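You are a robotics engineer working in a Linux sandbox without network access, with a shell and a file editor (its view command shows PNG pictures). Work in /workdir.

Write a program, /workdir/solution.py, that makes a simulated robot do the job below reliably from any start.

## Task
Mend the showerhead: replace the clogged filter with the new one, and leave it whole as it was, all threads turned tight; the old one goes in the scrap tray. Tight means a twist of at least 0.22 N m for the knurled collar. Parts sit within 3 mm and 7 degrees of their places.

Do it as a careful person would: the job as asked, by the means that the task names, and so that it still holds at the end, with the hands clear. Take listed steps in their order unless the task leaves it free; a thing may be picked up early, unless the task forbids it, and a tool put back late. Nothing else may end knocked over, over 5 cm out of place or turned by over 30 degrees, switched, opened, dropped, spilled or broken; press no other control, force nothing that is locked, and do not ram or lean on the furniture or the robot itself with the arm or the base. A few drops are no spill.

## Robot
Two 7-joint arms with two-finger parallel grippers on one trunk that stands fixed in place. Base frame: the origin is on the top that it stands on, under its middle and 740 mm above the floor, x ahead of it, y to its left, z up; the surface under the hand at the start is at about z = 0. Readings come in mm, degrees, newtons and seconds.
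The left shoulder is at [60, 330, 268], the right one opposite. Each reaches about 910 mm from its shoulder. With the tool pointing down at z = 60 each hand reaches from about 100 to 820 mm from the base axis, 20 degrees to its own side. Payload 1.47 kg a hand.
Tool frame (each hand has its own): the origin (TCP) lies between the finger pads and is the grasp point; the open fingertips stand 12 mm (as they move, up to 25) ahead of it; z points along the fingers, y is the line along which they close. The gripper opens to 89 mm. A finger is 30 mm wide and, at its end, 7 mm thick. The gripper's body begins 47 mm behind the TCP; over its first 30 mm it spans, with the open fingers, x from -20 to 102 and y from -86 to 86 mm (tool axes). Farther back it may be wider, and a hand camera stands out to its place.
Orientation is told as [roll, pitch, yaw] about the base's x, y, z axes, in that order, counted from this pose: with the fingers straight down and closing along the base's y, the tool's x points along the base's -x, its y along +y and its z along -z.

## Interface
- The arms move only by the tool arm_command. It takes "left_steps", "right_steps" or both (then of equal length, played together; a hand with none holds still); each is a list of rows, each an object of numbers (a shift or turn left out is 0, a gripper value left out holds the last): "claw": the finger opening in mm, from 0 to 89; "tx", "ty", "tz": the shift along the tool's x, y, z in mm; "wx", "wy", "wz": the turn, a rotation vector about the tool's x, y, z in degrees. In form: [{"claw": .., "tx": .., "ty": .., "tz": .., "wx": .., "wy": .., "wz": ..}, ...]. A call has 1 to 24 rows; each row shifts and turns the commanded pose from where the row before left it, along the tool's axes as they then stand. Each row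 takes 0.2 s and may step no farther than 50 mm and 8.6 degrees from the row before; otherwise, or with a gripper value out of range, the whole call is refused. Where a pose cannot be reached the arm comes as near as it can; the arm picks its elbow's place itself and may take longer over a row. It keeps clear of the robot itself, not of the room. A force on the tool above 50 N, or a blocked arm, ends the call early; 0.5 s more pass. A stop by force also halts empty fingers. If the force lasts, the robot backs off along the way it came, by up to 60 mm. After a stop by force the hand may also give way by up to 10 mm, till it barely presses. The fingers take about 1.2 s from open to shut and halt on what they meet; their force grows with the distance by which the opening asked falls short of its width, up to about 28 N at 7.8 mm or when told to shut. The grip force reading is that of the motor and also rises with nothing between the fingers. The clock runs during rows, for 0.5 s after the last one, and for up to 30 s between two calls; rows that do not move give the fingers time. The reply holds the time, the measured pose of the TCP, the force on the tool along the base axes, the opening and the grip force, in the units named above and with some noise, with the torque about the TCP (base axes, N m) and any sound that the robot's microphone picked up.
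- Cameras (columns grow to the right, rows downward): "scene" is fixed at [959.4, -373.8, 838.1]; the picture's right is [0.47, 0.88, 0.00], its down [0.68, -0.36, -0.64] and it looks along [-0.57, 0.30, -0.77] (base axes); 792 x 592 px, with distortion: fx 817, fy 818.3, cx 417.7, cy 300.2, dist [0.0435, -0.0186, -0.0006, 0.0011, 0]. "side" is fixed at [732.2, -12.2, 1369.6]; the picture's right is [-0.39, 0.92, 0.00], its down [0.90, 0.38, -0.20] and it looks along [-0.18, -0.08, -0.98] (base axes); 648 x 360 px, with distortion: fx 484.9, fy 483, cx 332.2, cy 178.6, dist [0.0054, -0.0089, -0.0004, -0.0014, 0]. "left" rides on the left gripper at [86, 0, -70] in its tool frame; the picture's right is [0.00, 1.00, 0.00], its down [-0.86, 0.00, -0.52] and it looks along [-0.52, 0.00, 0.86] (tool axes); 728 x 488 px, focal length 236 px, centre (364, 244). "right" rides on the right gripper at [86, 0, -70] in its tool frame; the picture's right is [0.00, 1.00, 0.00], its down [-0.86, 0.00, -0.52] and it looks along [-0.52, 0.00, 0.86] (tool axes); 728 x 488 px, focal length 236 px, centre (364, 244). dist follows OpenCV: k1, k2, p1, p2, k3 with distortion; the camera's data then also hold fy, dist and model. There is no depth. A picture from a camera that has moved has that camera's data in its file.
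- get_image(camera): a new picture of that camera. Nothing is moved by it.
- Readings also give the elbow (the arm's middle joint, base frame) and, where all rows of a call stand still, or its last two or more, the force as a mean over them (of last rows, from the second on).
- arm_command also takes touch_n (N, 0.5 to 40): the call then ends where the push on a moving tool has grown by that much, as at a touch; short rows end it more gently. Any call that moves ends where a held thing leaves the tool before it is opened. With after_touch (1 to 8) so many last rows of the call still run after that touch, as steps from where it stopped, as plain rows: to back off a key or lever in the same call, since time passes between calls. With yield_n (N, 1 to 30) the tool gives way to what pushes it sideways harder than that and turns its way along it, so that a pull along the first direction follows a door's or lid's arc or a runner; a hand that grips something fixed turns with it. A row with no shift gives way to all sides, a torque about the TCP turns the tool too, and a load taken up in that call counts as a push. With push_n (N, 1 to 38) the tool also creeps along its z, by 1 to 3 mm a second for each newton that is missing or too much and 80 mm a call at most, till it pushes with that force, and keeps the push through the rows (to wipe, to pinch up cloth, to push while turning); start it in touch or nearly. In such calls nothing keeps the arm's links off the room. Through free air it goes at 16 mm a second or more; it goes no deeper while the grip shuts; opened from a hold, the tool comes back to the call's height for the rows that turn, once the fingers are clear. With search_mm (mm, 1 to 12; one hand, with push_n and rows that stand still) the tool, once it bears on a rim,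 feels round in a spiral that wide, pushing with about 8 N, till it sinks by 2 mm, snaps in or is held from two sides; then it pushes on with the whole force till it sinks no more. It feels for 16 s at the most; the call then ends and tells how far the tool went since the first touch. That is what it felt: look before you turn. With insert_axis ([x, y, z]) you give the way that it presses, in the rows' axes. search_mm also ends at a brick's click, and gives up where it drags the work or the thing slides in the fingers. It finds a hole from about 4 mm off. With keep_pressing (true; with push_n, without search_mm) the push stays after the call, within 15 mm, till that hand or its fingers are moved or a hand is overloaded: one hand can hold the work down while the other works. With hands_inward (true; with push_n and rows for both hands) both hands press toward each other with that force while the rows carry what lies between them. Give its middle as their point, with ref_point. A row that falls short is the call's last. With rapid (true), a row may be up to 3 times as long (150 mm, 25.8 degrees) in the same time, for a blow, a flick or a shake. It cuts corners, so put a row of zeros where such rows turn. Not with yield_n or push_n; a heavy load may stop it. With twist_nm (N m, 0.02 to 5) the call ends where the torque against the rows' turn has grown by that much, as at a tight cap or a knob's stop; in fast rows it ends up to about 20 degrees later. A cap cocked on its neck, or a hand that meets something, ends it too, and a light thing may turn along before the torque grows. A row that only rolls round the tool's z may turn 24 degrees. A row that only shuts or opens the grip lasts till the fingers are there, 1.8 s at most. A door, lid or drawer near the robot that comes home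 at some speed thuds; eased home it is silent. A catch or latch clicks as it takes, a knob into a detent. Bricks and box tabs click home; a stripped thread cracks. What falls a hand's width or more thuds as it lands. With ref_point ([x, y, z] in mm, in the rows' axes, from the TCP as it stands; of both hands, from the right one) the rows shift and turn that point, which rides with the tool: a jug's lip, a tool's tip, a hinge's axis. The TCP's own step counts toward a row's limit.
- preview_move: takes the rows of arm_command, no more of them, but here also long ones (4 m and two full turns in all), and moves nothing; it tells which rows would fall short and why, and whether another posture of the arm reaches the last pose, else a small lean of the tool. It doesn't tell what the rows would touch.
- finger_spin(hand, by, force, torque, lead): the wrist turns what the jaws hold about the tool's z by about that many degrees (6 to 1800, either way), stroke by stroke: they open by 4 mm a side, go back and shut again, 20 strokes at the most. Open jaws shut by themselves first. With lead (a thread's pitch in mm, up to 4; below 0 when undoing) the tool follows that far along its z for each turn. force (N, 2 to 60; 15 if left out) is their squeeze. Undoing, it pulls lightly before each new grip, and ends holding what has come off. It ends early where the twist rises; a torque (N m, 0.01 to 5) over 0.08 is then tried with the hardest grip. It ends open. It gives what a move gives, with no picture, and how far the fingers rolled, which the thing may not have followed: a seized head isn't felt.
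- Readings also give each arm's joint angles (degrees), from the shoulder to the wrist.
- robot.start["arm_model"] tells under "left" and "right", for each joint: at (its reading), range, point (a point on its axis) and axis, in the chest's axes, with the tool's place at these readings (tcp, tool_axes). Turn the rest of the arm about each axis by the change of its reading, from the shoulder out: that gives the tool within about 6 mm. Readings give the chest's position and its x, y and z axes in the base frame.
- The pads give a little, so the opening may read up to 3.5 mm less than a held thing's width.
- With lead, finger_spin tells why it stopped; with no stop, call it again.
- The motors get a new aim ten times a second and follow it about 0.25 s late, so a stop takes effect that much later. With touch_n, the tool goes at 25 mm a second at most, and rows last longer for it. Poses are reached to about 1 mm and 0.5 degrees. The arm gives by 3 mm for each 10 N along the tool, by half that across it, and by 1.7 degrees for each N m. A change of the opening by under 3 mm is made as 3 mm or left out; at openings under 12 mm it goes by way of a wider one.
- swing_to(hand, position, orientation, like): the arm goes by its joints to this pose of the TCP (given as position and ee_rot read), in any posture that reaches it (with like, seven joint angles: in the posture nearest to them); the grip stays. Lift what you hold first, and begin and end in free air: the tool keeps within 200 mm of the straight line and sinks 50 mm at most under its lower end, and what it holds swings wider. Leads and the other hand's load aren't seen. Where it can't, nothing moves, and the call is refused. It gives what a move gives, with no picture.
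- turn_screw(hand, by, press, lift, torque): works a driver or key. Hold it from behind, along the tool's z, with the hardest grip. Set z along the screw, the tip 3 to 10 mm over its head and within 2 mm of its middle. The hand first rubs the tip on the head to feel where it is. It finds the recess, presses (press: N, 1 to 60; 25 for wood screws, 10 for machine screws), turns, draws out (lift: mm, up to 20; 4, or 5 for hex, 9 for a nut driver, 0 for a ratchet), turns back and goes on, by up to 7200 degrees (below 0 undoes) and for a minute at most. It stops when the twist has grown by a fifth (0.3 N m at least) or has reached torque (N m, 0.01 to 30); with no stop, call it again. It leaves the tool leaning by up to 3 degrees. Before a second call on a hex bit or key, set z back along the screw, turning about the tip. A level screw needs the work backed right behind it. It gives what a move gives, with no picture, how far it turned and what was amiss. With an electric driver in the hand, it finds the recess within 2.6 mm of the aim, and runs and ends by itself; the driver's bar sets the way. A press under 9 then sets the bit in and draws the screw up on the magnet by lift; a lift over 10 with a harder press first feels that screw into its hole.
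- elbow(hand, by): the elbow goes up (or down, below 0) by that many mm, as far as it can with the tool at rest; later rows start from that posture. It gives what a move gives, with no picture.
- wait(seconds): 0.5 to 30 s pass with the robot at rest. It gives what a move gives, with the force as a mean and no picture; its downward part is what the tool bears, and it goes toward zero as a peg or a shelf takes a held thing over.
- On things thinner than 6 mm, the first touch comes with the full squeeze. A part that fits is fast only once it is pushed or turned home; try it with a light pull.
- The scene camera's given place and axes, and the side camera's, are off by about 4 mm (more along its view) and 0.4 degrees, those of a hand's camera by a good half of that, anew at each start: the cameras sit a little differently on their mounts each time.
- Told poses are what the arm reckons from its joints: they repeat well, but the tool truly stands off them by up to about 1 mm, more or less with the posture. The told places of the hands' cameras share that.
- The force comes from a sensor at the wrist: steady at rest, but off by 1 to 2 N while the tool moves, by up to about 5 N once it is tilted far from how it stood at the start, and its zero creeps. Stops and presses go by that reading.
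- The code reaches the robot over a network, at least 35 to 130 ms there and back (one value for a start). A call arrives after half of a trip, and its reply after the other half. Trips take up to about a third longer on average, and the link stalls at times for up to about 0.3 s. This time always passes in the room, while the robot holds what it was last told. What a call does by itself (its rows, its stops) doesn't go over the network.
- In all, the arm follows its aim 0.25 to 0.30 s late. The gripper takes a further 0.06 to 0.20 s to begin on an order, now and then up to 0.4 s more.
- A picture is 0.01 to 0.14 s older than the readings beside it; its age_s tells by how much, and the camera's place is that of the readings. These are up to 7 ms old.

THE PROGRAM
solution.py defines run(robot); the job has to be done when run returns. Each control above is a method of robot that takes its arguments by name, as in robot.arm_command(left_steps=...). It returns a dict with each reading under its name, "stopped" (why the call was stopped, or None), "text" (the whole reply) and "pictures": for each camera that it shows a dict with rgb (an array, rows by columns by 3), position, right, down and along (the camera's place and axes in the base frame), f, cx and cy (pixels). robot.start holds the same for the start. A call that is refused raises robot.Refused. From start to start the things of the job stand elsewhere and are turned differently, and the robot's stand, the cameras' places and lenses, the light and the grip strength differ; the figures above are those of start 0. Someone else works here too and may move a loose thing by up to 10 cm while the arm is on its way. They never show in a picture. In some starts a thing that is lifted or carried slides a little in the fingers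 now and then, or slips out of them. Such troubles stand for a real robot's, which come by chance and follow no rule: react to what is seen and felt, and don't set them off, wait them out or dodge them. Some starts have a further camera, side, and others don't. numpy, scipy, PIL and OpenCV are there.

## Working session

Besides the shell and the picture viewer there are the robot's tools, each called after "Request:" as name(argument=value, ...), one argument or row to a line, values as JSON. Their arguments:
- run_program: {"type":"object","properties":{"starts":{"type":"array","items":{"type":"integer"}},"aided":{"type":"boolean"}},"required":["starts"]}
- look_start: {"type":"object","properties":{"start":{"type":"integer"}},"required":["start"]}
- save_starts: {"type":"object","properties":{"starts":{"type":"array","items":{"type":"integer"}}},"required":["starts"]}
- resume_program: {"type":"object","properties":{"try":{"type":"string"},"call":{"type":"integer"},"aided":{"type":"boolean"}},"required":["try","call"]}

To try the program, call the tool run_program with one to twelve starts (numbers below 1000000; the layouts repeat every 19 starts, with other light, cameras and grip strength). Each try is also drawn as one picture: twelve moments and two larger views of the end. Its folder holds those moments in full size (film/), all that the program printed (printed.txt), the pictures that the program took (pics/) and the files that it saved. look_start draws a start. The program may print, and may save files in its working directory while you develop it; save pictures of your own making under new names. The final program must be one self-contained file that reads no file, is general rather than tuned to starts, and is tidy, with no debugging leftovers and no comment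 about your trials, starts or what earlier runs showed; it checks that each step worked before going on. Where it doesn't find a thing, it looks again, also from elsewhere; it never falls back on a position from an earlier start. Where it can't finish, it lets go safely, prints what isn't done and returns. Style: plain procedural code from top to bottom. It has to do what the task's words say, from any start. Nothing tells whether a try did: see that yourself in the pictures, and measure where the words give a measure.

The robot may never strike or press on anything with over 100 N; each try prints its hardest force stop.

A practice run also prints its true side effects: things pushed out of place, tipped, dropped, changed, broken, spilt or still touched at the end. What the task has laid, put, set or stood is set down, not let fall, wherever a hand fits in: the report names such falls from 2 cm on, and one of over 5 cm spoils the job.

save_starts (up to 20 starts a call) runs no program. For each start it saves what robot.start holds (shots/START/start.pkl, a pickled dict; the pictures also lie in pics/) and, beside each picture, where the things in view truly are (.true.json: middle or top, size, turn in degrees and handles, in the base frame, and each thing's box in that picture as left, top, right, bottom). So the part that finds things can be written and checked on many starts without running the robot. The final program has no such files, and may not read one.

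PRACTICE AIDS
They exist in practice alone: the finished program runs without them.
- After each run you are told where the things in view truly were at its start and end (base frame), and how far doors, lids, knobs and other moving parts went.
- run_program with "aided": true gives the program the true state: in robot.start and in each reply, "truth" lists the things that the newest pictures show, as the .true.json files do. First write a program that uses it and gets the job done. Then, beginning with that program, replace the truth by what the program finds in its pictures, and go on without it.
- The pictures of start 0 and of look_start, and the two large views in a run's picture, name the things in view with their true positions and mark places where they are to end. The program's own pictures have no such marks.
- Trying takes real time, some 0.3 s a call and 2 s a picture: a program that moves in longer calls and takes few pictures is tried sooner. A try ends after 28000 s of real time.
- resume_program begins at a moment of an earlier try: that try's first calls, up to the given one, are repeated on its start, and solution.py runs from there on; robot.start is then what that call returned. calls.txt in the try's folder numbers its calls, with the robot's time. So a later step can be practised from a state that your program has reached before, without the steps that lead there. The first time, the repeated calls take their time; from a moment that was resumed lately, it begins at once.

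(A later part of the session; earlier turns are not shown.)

```bash
cd /workdir; cat tmp/src/30_see.py
```

```text
# ---------------------------------------------------------------- pictures

def project(view, points):
    """Pixel coordinates and depths of points of the base frame."""
    local = (points - view.eye.astype(points.dtype)) @ view.axes.T.astype(points.dtype)
    depth = np.maximum(local[..., 2], 5)
    x, y = local[..., 0] / depth, local[..., 1] / depth
    if view.distortion is not None:
        k1, k2, p1, p2, k3 = map(float, view.distortion)
        r = np.minimum(x * x + y * y, 1)
        gain = 1 + r * (k1 + r * (k2 + r * k3))
        x, y = x * gain + 2 * p1 * x * y + p2 * (r + 2 * x * x), y * gain + 2 * p2 * x * y + p1 * (r + 2 * y * y)
    return np.stack([x * view.fx + view.cx, y * view.fy + view.cy], -1), depth


def sample(image, pixels):
    flat = np.clip(pixels, -9, 9999).reshape(-1, 2).astype(np.float32)
    padded = np.resize(flat, (len(flat) // 1024 + 1, 1024, 2))
    values = cv2.remap(image, padded, None, cv2.INTER_LINEAR)
    return values.reshape(-1, *image.shape[2:])[:len(flat)].reshape(pixels.shape[:-1] + image.shape[2:])


def in_sight(view, points):
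    """Pixel coordinates of points, and whether each is in the picture with nothing known in front of it."""
    pixels, depth = project(view, points)
    return pixels, (depth > 20) & (sample(view.nearness, pixels) * depth < 1) & (sample(view.frame, pixels) > 0.99)


def hide(view, points, wholly=False):
    """Marks what lies behind the convex body with these corners as hidden, or wholly all that shows in its outline."""
    pixels, depth = project(view, points)
    if depth.min() > 5:
        mask = np.zeros(view.frame.shape, np.uint8)
        cv2.fillConvexPoly(mask, cv2.convexHull(np.clip(pixels, -9999, 9999).astype(np.int32)), 1)
        np.maximum(view.nearness, 1 if wholly else 1 / depth.mean(), out=view.nearness, where=mask > 0)


def hide_robot(view, camera):
    ball = unit(box_points((-1, -1, -1), (1, 1, 1), 1))
    for hand, shoulder in SHOULDER.items():
        if hand != camera:
            for *centre, radius in arm_model(hand, tool_pose(hand)[None])[0][0]:
                hide(view, centre + 1.15 * radius * ball)
        for z, radius in ((0, 58), (60, 50), (120, 55), (180, 65), (240, 70)):
            hide(view, shoulder * [1, 1, 0] + np.vstack([ring(radius, z), ring(radius, z + 60)]))
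    hide(view, np.vstack([ring(47), ring(47, 85)]))
    hide(view, box_points((-108, -30, 85), (72, 30, 116), 200))
    for z in range(110, 900, 130):
        hide(view, np.vstack([ring(24, h) - [0.26 * (h - 110), 0, 0] for h in (z, z + 130)]))
    if camera in SHOULDER:
        for low, high in hand_boxes(job.reading[camera + "_width"])[:6]:
            corners = box_points(np.maximum(low, [-99, -99, -62]), high, 200)
            hide(view, view.tcp + corners @ view.tool.T, True)
        view.nearness[int(view.cy + 0.72 * view.fy):] = 1


def leaflet_points(across, z):
    """Points of the leaflet's slanted board, in its own axes."""
    across, z = (a.ravel() for a in np.meshgrid(across, z))
    return np.stack([across, z / LEAFLET_SLOPE - LEAFLET_HALF_DEPTH, z], -1)


def hide_things(view, subject):
    """Marks what lies behind the leaflet, the showerhead and the parts other than the subject as hidden."""
    if job.leaflet is not None:
        searching = subject is None or job.parts[subject].where == "lost"
        for across in np.arange(-LEAFLET_HALF_WIDTH, LEAFLET_HALF_WIDTH, 70):
            for z in np.arange(0, LEAFLET_TOP, 53):
                tile = leaflet_points([across - 5, across + 75], [z, z + 58])
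                hide(view, tile @ turn(job.leaflet[2]).T + job.leaflet * [1, 1, 0], searching)
    if job.head is not None and subject != "head" and (subject is None or job.parts[subject].where != "head"):
        hide(view, job.head + np.vstack([ring(34, 10), ring(30, 85), ring(22, 110)]))
    for name, part in job.parts.items():
        if name != subject and (part.where in ("table", "tray", "hand") or (subject, name, part.where) == ("collar", "face", "head")):
            centre, axis = part_pose(name)
            hide(view, centre + body_points(name, axis, 3))


def make_view(camera, picture, subject=None):
    """A picture with its camera's data, its colours and edges, and a map of what is hidden in it."""
    rgb = np.asarray(picture["rgb"], np.float32)
    view = SimpleNamespace(
        eye=np.array(picture["position"], float), distortion=picture.get("dist"), colours={},
        axes=np.array([picture["right"], picture["down"], picture["along"]], float),
        fx=float(picture["f"]), fy=float(picture.get("fy", picture["f"])),
        cx=float(picture["cx"]) - 0.5, cy=float(picture["cy"]) - 0.5, rgb=cv2.GaussianBlur(rgb, (0, 0), 0.6),
        frame=np.ones(rgb.shape[:2], np.float32), nearness=np.zeros(rgb.shape[:2], np.float32))
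    if camera in SHOULDER:
        place, axes = job.mount[camera]
        view.tcp, view.tool = np.array(job.reading[camera + "_position"]), view.axes.T @ axes
        view.eye = view.tcp + view.tool @ place

    level = np.log(cv2.GaussianBlur(rgb, (0, 0), 0.9) + 8)
    chroma = level[..., ::2] - level[..., 1:2]
    some, mat = chroma[::4, ::4].reshape(-1, 2), np.array(COLOURS["mat"])
    for within in (0.16, 0.1, 0.08):
        close = np.linalg.norm(some - mat, axis=1) < within
        mat = np.median(some[close], 0) if close.sum() > 200 else mat
    view.chroma = chroma - (mat - COLOURS["mat"]).astype(np.float32)
    view.light = level[..., 1] - np.median(level[::4, ::4, 1].ravel()[close] if close.any() else level)

    red = view.rgb[..., 0]
    view.dark = 1 - red / (cv2.morphologyEx(red, cv2.MORPH_CLOSE, np.ones((11, 11), np.uint8)) + 1)
    gx, gy = (cv2.Sobel(level, cv2.CV_32F, *order) / 8 for order in ((1, 0), (0, 1)))
    xx, yy, xy = (cv2.GaussianBlur(dot(a, b), (0, 0), 0.9) for a, b in ((gx, gx), (gy, gy), (gx, gy)))
    weak = 0.0006 + 4 * np.median((xx + yy)[::4, ::4].ravel()[close] if close.any() else 0)
    view.edges = np.dstack([xx - yy, 2 * xy]) / (xx + yy + weak)[..., None].astype(np.float32)
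    hide_robot(view, camera)
    hide_things(view, subject)
    return view


def look(camera, subject=None):
    return make_view(camera, job.robot.get_image(camera=camera)["pictures"][camera], subject)


def close_look(hand, subject):
    """A picture from a hand's camera, once the arm has come to rest."""
    call("wait", seconds=0.5)
    check_hold(hand)
    return look(hand, subject)


def colour_map(view, colour):
    """How well each pixel fits a colour, from 0 to 1; with no colour, how much of an edge it shows."""
    if colour is None:
        return np.linalg.norm(view.edges, axis=-1)
    if colour not in view.colours:
        target = np.array(COLOURS[colour], np.float32)
        off, strength = view.chroma - target, np.linalg.norm(target)
        along = off @ unit(target)
        misfit = (dot(off, off) - along ** 2) / (0.055 + 0.08 * strength) ** 2 + (along / (0.055 + 0.22 * strength)) ** 2
        darkest = {"cream": -0.3, "grey": -1.0}.get(colour, -1.6)
        view.colours[colour] = (np.exp(-misfit / 2) * np.clip((view.light - darkest) / 0.3, 0, 1)).astype(np.float32)
    return view.colours[colour]


def top_view(views, colour, z, near, reach):
    """Maps of a colour at the height z, within reach of a place: its mean over the views, and its highest value."""
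    (i0, j0), (i1, j1) = cell_of(np.array(near[:2]) - reach), cell_of(np.array(near[:2]) + reach)
    patch = np.s_[i0:i1 + 1, j0:j1 + 1]
    points = np.dstack([job.cells[patch], np.full_like(job.cells[patch][..., 0], z)])
    total, count, highest = np.zeros((3, CELLS, CELLS), np.float32)
    for view in views:
        pixels, seen = in_sight(view, points)
        value = sample(colour_map(view, colour), pixels) * seen
        total[patch] += value
        count[patch] += seen
        highest[patch] = np.maximum(highest[patch], value)
    return (total + 0.06) / (count + 0.2), highest


def match(views, layers, near, reach, step, yaws):
    """The place (x, y, yaw) where layers of (colour, points at one height, weight) fit best, and their score."""
    size = reach + max(np.abs(points[:, :2]).max() for _, points, _ in layers)
    maps = {key: top_view(views, *key, near, size)[0] for key in {(colour, p[0, 2]) for colour, p, _ in layers}}
    span = np.arange(-reach, reach + 1, step)
    places = np.stack(np.meshgrid(near[0] + span, near[1] + span, yaws), -1).reshape(-1, 3)
    places = places[map_at(job.inside, places) > 30]
    steps = np.array([step, step, yaws[1] - yaws[0] if len(yaws) > 1 else 0])
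    for _ in range(4):
        along, across, scores = heading(places[:, 2]), heading(places[:, 2] + 90), 0
        for colour, points, weight in layers:
            for x, y, z in points:
                scores += weight / len(points) * map_at(maps[colour, z], places + x * along + y * across)
        best = places[np.argsort(-scores)[:12]]
        steps = steps / 2
        places = (best[:, None] + (np.indices((5, 5, 5)).reshape(3, -1).T - 2) * steps).reshape(-1, 3)
    return best[0], scores.max()


def rectangle(half_x, half_y, z, step):
    points = box_points((-half_x, -half_y, -step), (half_x, half_y, step), step)
    return points[points[:, 2] == 0] + z * UP


def find_head(views):
    layers = [("wood", ring(43, PLATE_TOP, 24), 0.4), ("grey", np.vstack([ring(6, 111, 4), ring(15, 111, 8)]), 0.3),
              ("mat", ring(82, 0, 24), 0.3)]
    place, score = match(views, layers, (350, 0), 800, 10, [0])
    return place * [1, 1, 0] if score > 0.45 else None


def find_tray(views, near=(350, 0), reach=800):
    layers = [("red", rectangle(60, 45, TRAY_RIM, 12), 0.5), ("red", rectangle(54, 39, 0, 12), 0.5),
              ("red", rectangle(70, 55, TRAY_RIM, 12), -0.3), ("red", rectangle(68, 53, 0, 12), -0.3)]
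    place, score = match(views, layers, near, reach, 16, np.arange(0, 180, 20))
    return place if score > 0.3 else None


def find_leaflet(views):
    inside, outside = np.arange(-200, 201, 25), [-228, 228]
    layers = [("mat", np.c_[inside, np.full(len(inside), -LEAFLET_HALF_DEPTH - 14), 0 * inside], 0.25),
              ("mat", leaflet_points(inside, [10]), -0.25)]
    for z in (10, 70, 135, 200, 255):
        layers += [("cream", leaflet_points(inside, [z]), 0.15), ("cream", leaflet_points(outside, [z]), -0.06)]
    place, score = match(views, layers, (200, 0), 750, 30, np.arange(0, 360, 10))
    return place if score > 0.35 else None


def map_table(views):
    """Adds the mat that the views show to what is known of it, and maps how far inside its outline each cell lies."""
    job.mat |= top_view(views, "mat", 0, (200, 0), 1100)[1] > 0.6
    mat = 1 - grown(1 - job.mat.astype(np.uint8), 8)
    labels = cv2.connectedComponents(grown(mat, 40))[1]
    own = (labels == np.bincount(labels[mat > 0]).argmax()) & (mat > 0)
    table = np.zeros((CELLS, CELLS), np.uint8)
    cv2.fillConvexPoly(table, cv2.convexHull(cv2.findNonZero(own.astype(np.uint8))), 1)
    job.inside = CELL * (cv2.distanceTransform(table, cv2.DIST_L2, 5) - cv2.distanceTransform(1 - table, cv2.DIST_L2, 5))


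def map_obstacles():
    """Works out what stands in the way: the leaflet, the wall along the table's edge behind it, and anything tall
    that may stand where neither mat nor a known thing was seen."""
    heights = stand_heights()
    if job.leaflet is not None:
        across, back = in_axes_of(job.leaflet, job.cells)
        board = (abs(across) < LEAFLET_HALF_WIDTH + 5) & (abs(back) < LEAFLET_HALF_DEPTH + 4)
        slope = np.clip((back + LEAFLET_HALF_DEPTH + 6) * LEAFLET_SLOPE, 0, LEAFLET_TOP + 4)
        heights = np.maximum(heights, board * slope).astype(np.float32)
        normals = heading(job.leaflet[2] + np.arange(60, 121))
        edges = (job.cells[abs(job.inside) < 6] @ normals[:, :2].T).max(0)
        nearest = np.argmin(edges - normals @ job.leaflet)
        job.wall = np.r_[normals[nearest], edges[nearest]]
    parts = [(part.centre, 60) for part in job.parts.values() if part.where == "table"]
    for thing, radius in [(job.head, 105), (job.tray, 110)] + parts:
        if thing is not None:
            job.mat |= np.linalg.norm(job.cells - thing[:2], axis=-1) < radius
    explained = job.mat | (grown(heights, 30) > 0) | (job.inside < 0)
    clutter = grown(1 - grown(explained.astype(np.uint8), 12), 16) > 0
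    set_room(np.maximum(heights, CLUTTER_TOP * clutter).astype(np.float32))


def unhidden(shape, points, eye):
    """Which points of a part, in its own axes, the part itself leaves in sight from the eye."""
    rays = eye - points
    rise = np.where(abs(rays[:, 2]) < 1e-6, 1e-6, rays[:, 2])
    clear = np.ones(len(points), bool)
    for bore, radius, low, high in shape.solids:
        ends = np.sort([(low + 1 - points[:, 2]) / rise, (high - 1 - points[:, 2]) / rise], axis=0).clip(0, 1)
        nearest = np.clip(-dot(points[:, :2], rays[:, :2]) / dot(rays[:, :2], rays[:, :2]), *ends)
        radii = np.linalg.norm(points[:, :2] + np.vstack([nearest, ends])[..., None] * rays[:, :2], axis=-1)
        clear &= (radii.min(0) > radius - 0.5) | (radii.max(0) < bore + 0.3) | (ends[1] <= ends[0])
    return clear


def outline(name, centre, axis, eye, spacing):
    """What shows of a part: points on its edges, the edges' directions, and points of its colour."""
    shape, frame = SHAPES[name], frame_of(axis, eye - centre)
    eye = (eye - centre) @ frame
    points = [ring(radius, z, int(6.3 * (radius + 5) / spacing)) for radius, z in shape.rings]
    directions = [unit(np.cross(UP, p)) for p in points]
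    for _, radius, low, high in shape.solids:
        if eye[0] > radius:
            graze = np.degrees(np.arccos(radius / eye[0]))
            heights = np.arange(low + spacing / 2, high, 2 * spacing)[:, None] * UP
            points += [radius * heading(side * graze) + heights for side in (1, -1)]
            directions += [UP + 0 * heights] * 2
    points, directions = np.vstack(points), np.vstack(directions)
    paint = np.vstack([np.zeros((0, 3))] + [ring(radius, z, 12) for radius, z in shape.paint])
    clear = unhidden(shape, points, eye)
    if job.parts[name].where == "head" and (name != "face" or job.parts["collar"].where == "head"):
        clear &= points[:, 2] > shape.bare
    return points[clear] @ frame.T, directions[clear] @ frame.T, paint[unhidden(shape, paint, eye)] @ frame.T


def edge_normals(view, points, directions):
    pixels, seen = in_sight(view, points)
    along = unit(project(view, points + 0.1 * directions)[0] - pixels)
    return pixels, along[..., ::-1] * [1, -1], seen


def shows_dots(view, name, centre, axis):
    return bool(SHAPES[name].dots) and angle_between(axis, unit(view.eye - centre)) < 62


def dottedness(view, name, centres, axis):
    """How clearly the circles of dots show on a part's top, from 0 to 1."""
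    shape, frame = SHAPES[name], frame_of(axis, view.eye - centres[0])
    on, off = (np.vstack([ring(radius + shift, shape.height / 2, 29) for radius in shape.dots]) @ frame.T
               for shift in (0, -3))
    on, off = (np.minimum(sample(view.dark, project(view, centres[:, None] + p)[0]), 0.4).mean(1) for p in (on, off))
    return np.clip((on - off) / 0.12, 0, 1)


def part_scores(view, name, centres, axis, spacing=4.0):
    """How well the picture shows the part at each of the centres, from 0 to about 1."""
    points, directions, paint = outline(name, centres.mean(0), axis, view.eye, spacing)
    pixels, normals, seen = edge_normals(view, centres[:, None] + points, directions)
    edges, (nx, ny) = sample(view.edges, pixels), np.moveaxis(normals, -1, 0)
    agreement = (edges[..., 0] * (nx * nx - ny * ny) + edges[..., 1] * 2 * nx * ny) * seen
    scores = agreement.sum(1) / np.maximum(seen.sum(1), 0.6 * len(points))
    if shows_dots(view, name, centres.mean(0), axis):
        scores = 0.65 * scores + 0.35 * dottedness(view, name, centres, axis)
    if len(paint):
        pixels, seen = in_sight(view, centres[:, None] + paint)
        coloured = (sample(colour_map(view, SHAPES[name].colour), pixels) * seen).sum(1)
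        least = {"lost": 0.3, "hand": 1}.get(job.parts[name].where, 0.7)
        scores *= np.clip(least + 1.5 * coloured / np.maximum(seen.sum(1), 0.5 * len(paint)), 0, 1)
    return scores


def edge_marks(view, name, centre, axis, reach):
    """Points of a part's outline with the pixels of the edges near them, the edges' normals and their weights."""
    points, directions, _ = outline(name, centre, axis, view.eye, 1.5)
    pixels, normals, seen = edge_normals(view, centre + points, directions)
    offsets = np.arange(-reach - 1, reach + 1.1, 0.5)
    profile = sample(view.rgb, pixels[:, None] + offsets[:, None] * normals[:, None])
    slope, offsets = np.linalg.norm(profile[:, 2:] - profile[:, :-2], axis=-1), offsets[1:-1]
    peaks = (slope[:, 1:-1] >= slope[:, :-2]) & (slope[:, 1:-1] > slope[:, 2:])
    merit = peaks * slope[:, 1:-1] / (slope[:, 1:-1] + 10) * np.exp(-(offsets[1:-1] / reach) ** 2)
    rows, best = np.arange(len(points)), merit.argmax(1) + 1
    before, at, after = (slope[rows, best + i] for i in (-1, 0, 1))
    shift = offsets[best] + np.clip(0.25 * (after - before) / np.maximum(2 * at - before - after, 1e-3), -0.3, 0.3)
    return points, pixels + shift[:, None] * normals, normals, seen * peaks.any(1) * at / (at + 12)


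def dot_marks(view, name, centre, axis):
    """The same for the dark dots on the top of the face or the disc, each taken to lie on one of its circles."""
    shape, top = SHAPES[name], centre + axis * SHAPES[name].height / 2
    if not shows_dots(view, name, centre, axis):
        return np.zeros((0, 3)), np.zeros((0, 2)), np.zeros((0, 2)), np.zeros(0)
    rim = project(view, top + ring(shape.dots[-1] + 3) @ frame_of(axis, view.eye - centre).T)[0]
    dark = view.dark * cv2.fillConvexPoly(np.zeros(view.dark.shape, np.uint8), np.int32(np.rint(rim)), 1)
    dark = np.maximum(dark - max(0.15, 0.5 * dark.max()), 0)
    count, labels = cv2.connectedComponents((dark > 0).astype(np.uint8), connectivity=4)
    rows, columns = np.nonzero(dark)
    mass, u, v = (np.bincount(labels[rows, columns], dark[rows, columns] * a, count)[1:] for a in (1, columns, rows))
    pixels = np.c_[u / mass, v / mass]
    rays = np.c_[(pixels - (view.cx, view.cy)) / (view.fx, view.fy), np.ones(len(pixels))] @ view.axes
    spots = view.eye - top + rays * (dot(top - view.eye, axis) / dot(rays, axis))[:, None]
    off = abs(np.linalg.norm(spots, axis=1)[:, None] - shape.dots)
    points = top + unit(spots) * np.array(shape.dots)[off.argmin(1), None]
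    _, normals, seen = edge_normals(view, points, unit(np.cross(axis, spots)))
    return points - centre, pixels, normals, 2.5 * seen * (off.min(1) < 2)


def refine(view, name, centre, axis, give, frame=np.eye(3)):
    """Draws a part's pose onto the picture's edges. give: how far it may shift along and turn about the frame's axes."""
    def moved(change):
        change = change * give
        return centre + frame @ change[:3], Rotation.from_rotvec(frame @ change[3:], degrees=True)

    def misfit(change):
        middle, rotation = moved(change)
        off = weights * dot(project(view, middle + rotation.apply(points))[0] - pixels, normals)
        return np.r_[off / np.sqrt(np.sqrt(1 + (off / outlier) ** 4)), 1.5 * change]

    change = np.zeros(6)
    for reach, outlier in ((4, 1.6), (3, 1), (2, 0.6), (2, 0.4)):
        middle, rotation = moved(change)
        pose = view, name, middle, rotation.apply(axis)
        points, pixels, normals, weights = map(np.concatenate, zip(edge_marks(*pose, reach), dot_marks(*pose)))
        points = rotation.inv().apply(points)
        change = least_squares(misfit, change, max_nfev=8).x
    middle, rotation = moved(change)
    return middle, rotation.apply(axis)


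def best_fit(view, name, guesses, give, frame=np.eye(3), near=None):
    """Of guesses (centres, axis), the pose that the picture bears out best: (score, centre, axis).

    A pose loses score by turning the part over, and the more so if the view does not show the collar's lip well.
    With near, it also loses by its distance from that point and by any smaller turn.
    """
    def scores(centres, axis, spacing):
        turned = angle_between(axis, known)
        loss = overturn * (turned > 120)
        if near is not None:
            loss += 0.006 * np.linalg.norm(centres - near, axis=1) + 0.004 * min(turned, 180 - turned)
        return part_scores(view, name, centres, axis, spacing) - loss

    middle, known = part_pose(name)
    overturn = 0.3 if name == "collar" and not 0.35 < abs(unit(view.eye - middle) @ known) < 0.93 else 0.04
    ranked = []
    for centres, axis in guesses:
        each = scores(centres, axis, 4)
        ranked.append((each.max(), centres[each.argmax()], axis))
    ranked.sort(key=lambda item: -item[0])
    fits = [refine(view, name, centre, axis, np.array(give), frame) for _, centre, axis in ranked[:5]]
    return max(((scores(centre[None], axis, 2)[0], centre, axis) for centre, axis in fits), key=lambda item: item[0])
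```

```bash
cd /workdir; cat tmp/src/40_move.py tmp/src/50_find.py
```

```text
# ---------------------------------------------------------------- moving the arms

def tool_pose(hand):
    """The measured pose, with its yaw counted on from the one last asked for."""
    pose = np.array([*job.reading[hand + "_position"], *job.reading[hand + "_ee_rot"]], float)
    if hand in job.aim:
        pose[5] = job.aim[hand][5] + wrapped(pose[5] - job.aim[hand][5])
    return pose


def part_pose(name):
    """A part's middle and axis in the base frame, also while it is held."""
    part = job.parts[name]
    if part.where != "hand":
        return part.centre, part.axis
    pose = tool_pose(part.hand)
    return pose[:3] + tool_axes(pose) @ part.centre, tool_axes(pose) @ part.axis


def held_by(hand):
    return next((name for name, part in job.parts.items() if part.where == "hand" and part.hand == hand), None)


def leave(name, where):
    """Notes that a part is no longer in the hand."""
    part = job.parts[name]
    part.centre, part.axis = part_pose(name)
    part.where = where


def call(control, **arguments):
    try:
        reply = getattr(job.robot, control)(**arguments)
    except job.robot.Refused as refusal:
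        raise Trouble(f"the robot refused a call: {refusal}")
    if control != "preview_move":
        job.reading.update((key, value) for key, value in reply.items() if key.startswith(("left_", "right_")))
    return reply


def rows_along(poses):
    """Rows from pose to pose. Shifts count in tenths of a millimetre, so each row makes up for the one before it."""
    rows, place = [], poses[0][:3]
    for a, b in zip(poses, poses[1:]):
        axes = tool_axes(a)
        shift = np.round((b[:3] - place) @ axes, 1)
        place = place + axes @ shift
        step = [*shift, *Rotation.from_matrix(axes.T @ tool_axes(b)).as_rotvec(degrees=True)]
        rows.append(dict(zip(("tx", "ty", "tz", "wx", "wy", "wz"), map(float, step))))
    return rows


def check_hold(hand):
    """Raises Trouble if the part that the hand held has left it."""
    name = held_by(hand)
    if name and job.reading[hand + "_width"] < job.parts[name].width - 6:
        call("wait", seconds=2)
        if job.reading[hand + "_width"] < 4:
            leave(name, "lost")
            raise Trouble(f"the {name} slipped out of the fingers")
        job.parts[name].width = job.reading[hand + "_width"]


def move(hand, *corners, claw=None, step=40, **options):
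    """Sets the jaws, then goes in straight lines through the corners. True if a touch or twist, as asked, ended it."""
    corners = np.array([job.aim[hand], *corners], float)
    corners[:, 5] = np.unwrap(corners[:, 5], period=360)
    poses = np.vstack([corners[0], between(corners, step, 8.2)])
    for first in range(0, len(poses) - 1, 23):
        path = poses[first:first + 24]
        rows = ([{"claw": float(claw)}] if claw and not first else []) + rows_along(path)
        reply = call("arm_command", **{hand + "_steps": rows}, **options)
        stopped, short = reply["stopped"] or "", any("out of reach" in key for key in reply)
        job.aim[hand] = path[-1]
        if "row's line" in stopped:
            line = np.vstack([path[0], between(path, 0.2, 0.2)])
            job.aim[hand] = line[np.argmin(np.linalg.norm(line - tool_pose(hand), axis=1))]
        elif stopped or short:
            job.aim[hand] = tool_pose(hand)
        check_hold(hand)
        if "was asked" in stopped or "amount asked" in stopped:
            return True
        if stopped or short:
            raise Trouble(f"the {hand} arm was held up: {stopped or 'out of reach'}")
    return False


def set_jaws(hand, opening):
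    call("arm_command", **{hand + "_steps": [{"claw": float(opening)}]})
    return job.reading[hand + "_width"]


def raise_elbow(hand):
    """Puts the elbow up, where the routes take it to be, if it has strayed."""
    if np.linalg.norm(job.reading[hand + "_elbow"] - arm_model(hand, job.aim[hand][None])[0][0, 0, :3]) > 70:
        call("elbow", hand=hand, by=200)
        job.aim[hand] = tool_pose(hand)
        check_hold(hand)


def objection(hand, route):
    """What the robot has against a route, if anything."""
    dense = np.vstack([route[0], between(route, 10, 4)])
    some = dense[np.unique(np.linspace(0, len(dense) - 1, 25).round().astype(int))]
    text = call("preview_move", **{hand + "_steps": rows_along(some)})["text"]
    return "" if "every row is in reach" in text else text


def follow(hand, route):
    """Takes a route through free air, with a short halt at each corner."""
    corners = [route[0]] + [b for a, b in zip(route, route[1:]) if abs(b - a).max() > 0.01]
    step = 25 if held_by(hand) else 40
    move(hand, *between(np.repeat(corners, 2, axis=0), step - 0.1, 8)[len(corners) > 1:], step=step)
    job.aim[hand] = job.aim[hand] + 0.4 * (tool_pose(hand) - job.aim[hand])


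def lookouts(hand, target):
    """Poses high over the table with the hand's camera toward a point, and what speaks against each."""
    places = spread(SHOULDER[hand] * [1, 1, 0], 650, 50)
    places = places[map_at(job.inside, places) > -40]
    poses = np.vstack([poses_at(places + z * UP, 0, bearing(target - places)) for z in (340, 420)])
    costs = pose_costs(hand, poses, 89) + np.linalg.norm(poses[:, :3] - job.aim[hand][:3], axis=1) / 150
    costs += np.clip(360 - np.linalg.norm((poses[:, :3] - SHOULDER[hand])[:, :2], axis=1), 0, None) / 25
    costs += np.clip(60 - np.sign(SHOULDER[hand][1]) * poses[:, 1], 0, None) / 25
    return poses[costs < BLOCKED], costs[costs < BLOCKED]


def make_way(hand, path):
    """Takes the idle hand away from a path of the other one, if there is a way."""
    raise_elbow(hand)
    poses, costs = lookouts(hand, job.head if job.head is not None else path[-1][:3])
    gaps = arm_gaps(OTHER[hand], path, poses)
    costs = costs + np.clip(200 - gaps, 0, None) / 20 + BLOCKED * (gaps < 30)
    for _ in range(6):
        if costs.min(initial=BLOCKED) < BLOCKED:
            pose = poses[costs.argmin()]
            for route in plan_routes(hand, pose, job.reading[hand + "_width"], mind_other=True)[:2]:
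                if not objection(hand, route):
                    return follow(hand, route)
            costs += 20 * (np.linalg.norm((poses - pose)[:, :2], axis=1) < 120)


def travel(hand, goal, then=None):
    """Takes the hand to a pose in free air by a clear route; the other arm makes way, also for the pose after it."""
    raise_elbow(hand)
    name, load, then = held_by(hand), None, goal if then is None else then
    if name:
        load = job.parts[name].centre + body_points(name, job.parts[name].axis)
    for route in plan_routes(hand, goal, job.reading[hand + "_width"], load)[:4]:
        onward = route + [np.r_[then[:5], route[-1][5]]]
        path, against = between(onward, 50, 25), objection(hand, onward)
        if "other arm" in against or arm_gaps(hand, path, job.aim[OTHER[hand]])[0] < 20:
            make_way(OTHER[hand], path)
            against = objection(hand, onward)
        if not against:
            follow(hand, route)
            return raise_elbow(hand)
    job.unreached[hand].append(then)
    raise Trouble(f"the {hand} hand finds no way to {goal.round()}")


def look_toward(hand, target):
    """Takes the hand to a high place from which its camera sees a point well; it stays put if there is none."""
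    poses, costs = lookouts(hand, target)
    costs += abs(np.linalg.norm((poses[:, :3] - target)[:, :2], axis=1) - 180) / 40
    costs += np.clip(60 - arm_gaps(OTHER[hand], job.aim[OTHER[hand]], poses), 0, None) / 10
    for i in np.argsort(costs)[:3]:
        try:
            return travel(hand, poses[i])
        except Trouble:
            continue


def rise(hand):
    """Takes the hand straight up until it and what it holds are clear of the parts."""
    pose = job.aim[hand]
    lowest = lowest_finger(pose, job.reading[hand + "_width"])
    if held_by(hand):
        centre, axis = part_pose(held_by(hand))
        lowest = min(lowest, centre[2] - support(held_by(hand), axis))
    if lowest < clear_height(pose):
        move(hand, raised(pose, clear_height(pose) - lowest), step=15)


# ---------------------------------------------------------------- finding things

def look_around(subject=None):
    views = [look(camera, subject) for camera in job.cameras]
    map_table(views)
    return views


def somewhere(near, reach):
    """A point of the table, picked by chance."""
    places = spread(near * [1, 1, 0], reach, reach / 5)
    return places[np.argmax((map_at(job.inside, places) > 60) + job.dice.random(len(places)))]


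def survey(start):
    """Finds the showerhead, the tray and the leaflet, from as many places as it takes."""
    first = [make_view(camera, picture) for camera, picture in start["pictures"].items()]
    map_table(first)
    job.head, job.leaflet = find_head(first), find_leaflet(first)
    map_obstacles()
    for attempt in range(6):
        for hand, shoulder in SHOULDER.items():
            look_toward(hand, somewhere(shoulder * [6, 0.5, 0], 350) if attempt else shoulder * [2, 0.3, 0])
        views = first + look_around()
        job.head, job.tray, job.leaflet = find_head(views), find_tray(views), find_leaflet(views)
        map_obstacles()
        if job.head is not None and job.tray is not None:
            for name in ("collar", "face", "disc", "old filter"):
                job.parts[name].centre = seat_of(name)
            return
    raise GiveUp(f"the {'showerhead' if job.head is None else 'scrap tray'} was not found")


def seat_of(name):
    return job.head + (job.collar_height if name == "collar" else SHAPES[name].seat) * UP


def floor_at(point):
    """What a part at this point would lie on: (its name, its height)."""
    along, across = in_axes_of(job.tray, point)
    if abs(along) < 63 and abs(across) < 48:
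        return "tray", TRAY_FLOOR
    return "table", PLATE_TOP * (np.linalg.norm((point - job.head)[:2]) < 58)


def tilted(tilts, count):
    return [np.cos(np.radians(t)) * UP + np.sin(np.radians(t)) * h for t in tilts for h in ring(1, 0, count)]


def resting_poses(name, point, reach, step, axes=None):
    """Guesses (centres, axis) for a part on the floor near a point: standing, upside down or lying."""
    axes = axes or [UP] + [-UP] * (name in ("face", "collar")) + tilted([96 if name == "face" else 90], 16)
    floor = point * [1, 1, 0] + floor_at(point)[1] * UP
    return [(spread(floor + support(name, axis) * UP, reach, step), axis) for axis in axes]


def lose(name, why):
    """Gives a part up for lost, so that it is looked for anew, and raises Trouble."""
    part = job.parts[name]
    part.where, part.misses = "lost", part.misses + [part.centre]
    raise Trouble(f"the {name} {why}")


def sight(name, hand, reach):
    """Measures a part in a close picture, as at rest or else as lying crooked. A small reach only refines its pose."""
    part, view = job.parts[name], close_look(hand, name)
    if part.where == "head":
        guesses = [(spread(seat_of(name), 3, 0.75), UP)]
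        places = np.vstack([spread(seat_of(name) + z * UP, 9, 3) for z in np.arange(0, 135 - SHAPES[name].seat, 4)])
        crooked = [(places, axis) for axis in [UP] + tilted([15, 30], 8)]
    elif reach > 8:
        guesses = resting_poses(name, part.centre, reach, 2)
        crooked = resting_poses(name, part.centre, reach, 3, tilted([18, 40, 70, 110, 160], 10))
    else:
        guesses, crooked = [(spread(part.centre, reach, 1), way * part.axis) for way in (1, -1)], []
    score, centre, axis = best_fit(view, name, guesses, (3, 3, 0.4, 1, 1, 6), near=None if crooked else part.centre)
    if crooked and score < (0.8 if part.where == "head" else 0.7):
        other = best_fit(view, name, crooked + guesses, (4, 4, 4, 8, 8, 8))
        if other[0] > max(score + 0.1, 0.4):
            score, centre, axis = other
    if score < 0.3:
        if crooked:
            lose(name, "is not where it was expected")
        return
    part.centre, part.axis = centre, -axis if name == "disc" and axis[2] < 0 else axis
    if part.where != "head":
        part.where = floor_at(centre)[0]


def likely_places(view, name, near, count):
    """The places of the table where this picture shows most of a part's colour, those near a point first."""
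    shape = SHAPES[name]
    cue = cv2.GaussianBlur(top_view([view], shape.colour, 0.6 * shape.height, (250, 0), 950)[1], (0, 0), 10 / CELL)
    cue *= (job.inside > 0) & (stand_heights() < 60)
    if near is not None:
        cue /= 1 + (np.linalg.norm(job.cells - near[:2], axis=-1) / 350) ** 2
    peaks = (cue >= grown(cue, 28)) & (cue > 0.03)
    return [np.r_[place, 0] for place in job.cells[peaks][np.argsort(-cue[peaks])[:count]]]


def spot_part(name, views):
    """The place where the pictures together show a part best: (score, centre, axis)."""
    part, found = job.parts[name], [(0, None, None)]
    for view in views:
        for place in likely_places(view, name, part.centre, 5):
            guesses = resting_poses(name, place, 21, 3)
            scores = [part_scores(view, name, centres, axis, 6) for centres, axis in guesses]
            best = np.argmax([s.max() for s in scores])
            centre, axis = guesses[best][0][scores[best].argmax()], guesses[best][1]
            if scores[best].max() > 0.2:
                axis = -axis if name == "collar" and axis[2] < -0.9 else axis
                misses = sum(np.linalg.norm(centre - miss) < 20 for miss in part.misses)
                each = [part_scores(other, name, spread(centre, 12, 2), axis).max() for other in views
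                        if in_sight(other, spread(centre, 10, 10))[1].mean() > 0.7]
                found.append((sum(each) / (len(each) + 0.5) * 0.7 ** misses, centre, axis))
    return max(found, key=lambda item: item[0])


def search(name):
    """Looks for a part that is not where it was, from new places each time, until it shows."""
    part = job.parts[name]
    if part.centre is not None and np.linalg.norm((part.centre - job.head)[:2]) < 45:
        travel(job.hand, poses_at(job.head + 175 * UP, 0, job.yaws.mean())[0])
        part.where = "head"
        try:
            return sight(name, job.hand, 0)
        except Trouble:
            pass
    near = job.head if part.centre is None else part.centre
    for attempt in range(8):
        if attempt:
            for hand in SHOULDER:
                look_toward(hand, somewhere(near, 60 * attempt))
        score, centre, axis = spot_part(name, look_around(name))
        if score > (0.3 if attempt < 3 else 0.22):
            part.where, part.centre, part.axis = floor_at(centre)[0], centre, axis
            return map_obstacles()
    raise GiveUp(f"the {name} was not found")


def check_grip(name, view):
    """Measures how a part sits in the fingers, where it may have slid or turned. False if it does not show there."""
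    part = job.parts[name]
    centre, axis, across = view.tcp + view.tool @ part.centre, view.tool @ part.axis, view.tool[:, 1]
    ray = unit(centre - view.eye)
    places = np.vstack([spread(centre - drop * UP, 1, 0.5, view.tool.T[:2]) for drop in np.arange(-2, 12, 0.7)])
    sunk = best_fit(view, name, [(places, axis)], (1, 2, 3, 0.1, 0.1, 0.1), view.tool, centre)
    places = centre + np.outer(np.arange(-16, 16.1, 0.8), np.cross(ray, across))
    places = np.vstack([places + depth * ray for depth in range(-15, 16, 3)])
    axes = Rotation.from_rotvec(np.outer(np.arange(-48, 49, 4), across), degrees=True).apply(axis)
    turned = best_fit(view, name, [(places, a) for a in axes], (3, 2, 3, 0.1, 5, 0.1), view.tool, centre)
    score, centre, axis = turned if turned[0] > sunk[0] + 0.04 else sunk
    if score > 0.35:
        part.centre, part.axis = (centre - view.tcp) @ view.tool, unit(axis @ view.tool * [1, 0, 1])
    return score > 0.35


def calibrate():
    """Measures the showerhead's axis from several sides, and with it where the working hand's camera truly sits."""
    hand, terms, measured, views = job.hand, [], [], []
    set_jaws(hand, 76)
    for z, yaw in [(160, job.view_yaws[0])] + [(120, yaw) for yaw in np.linspace(*job.view_yaws, 4)]:
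        pose = poses_at(job.head + z * UP, 0, yaw)[0]
        if not views:
            travel(hand, pose)
        elif move(hand, raised(pose, job.aim[hand][2] - z), pose, step=10, touch_n=8):
            raise Trouble("the fingers met something at the showerhead")
        views.append(close_look(hand, "face"))
        guesses = [(spread(seat_of("face"), 18, 1.5), UP)]
        score, centre, _ = best_fit(views[-1], "face", guesses, (4, 4, 4, 0.1, 0.1, 0.1))
        if score < 0.35:
            raise Trouble("the spray face does not show from close by")
        terms.append(np.c_[np.eye(3)[:, :2], -views[-1].tool])
        measured.append(centre - SHAPES["face"].seat * UP)
        job.head = centre * [1, 1, 0]
    x, y, *error = np.linalg.lstsq(np.vstack(terms[1:]), np.concatenate(measured[1:]), rcond=None)[0]
    job.head, job.mount[hand] = np.array([x, y, 0]), (job.mount[hand][0] + error, job.mount[hand][1])
    for name, part in job.parts.items():
        if part.where == "head":
            part.centre = seat_of(name)
    rise(hand)
    map_table(views)
    map_obstacles()
```

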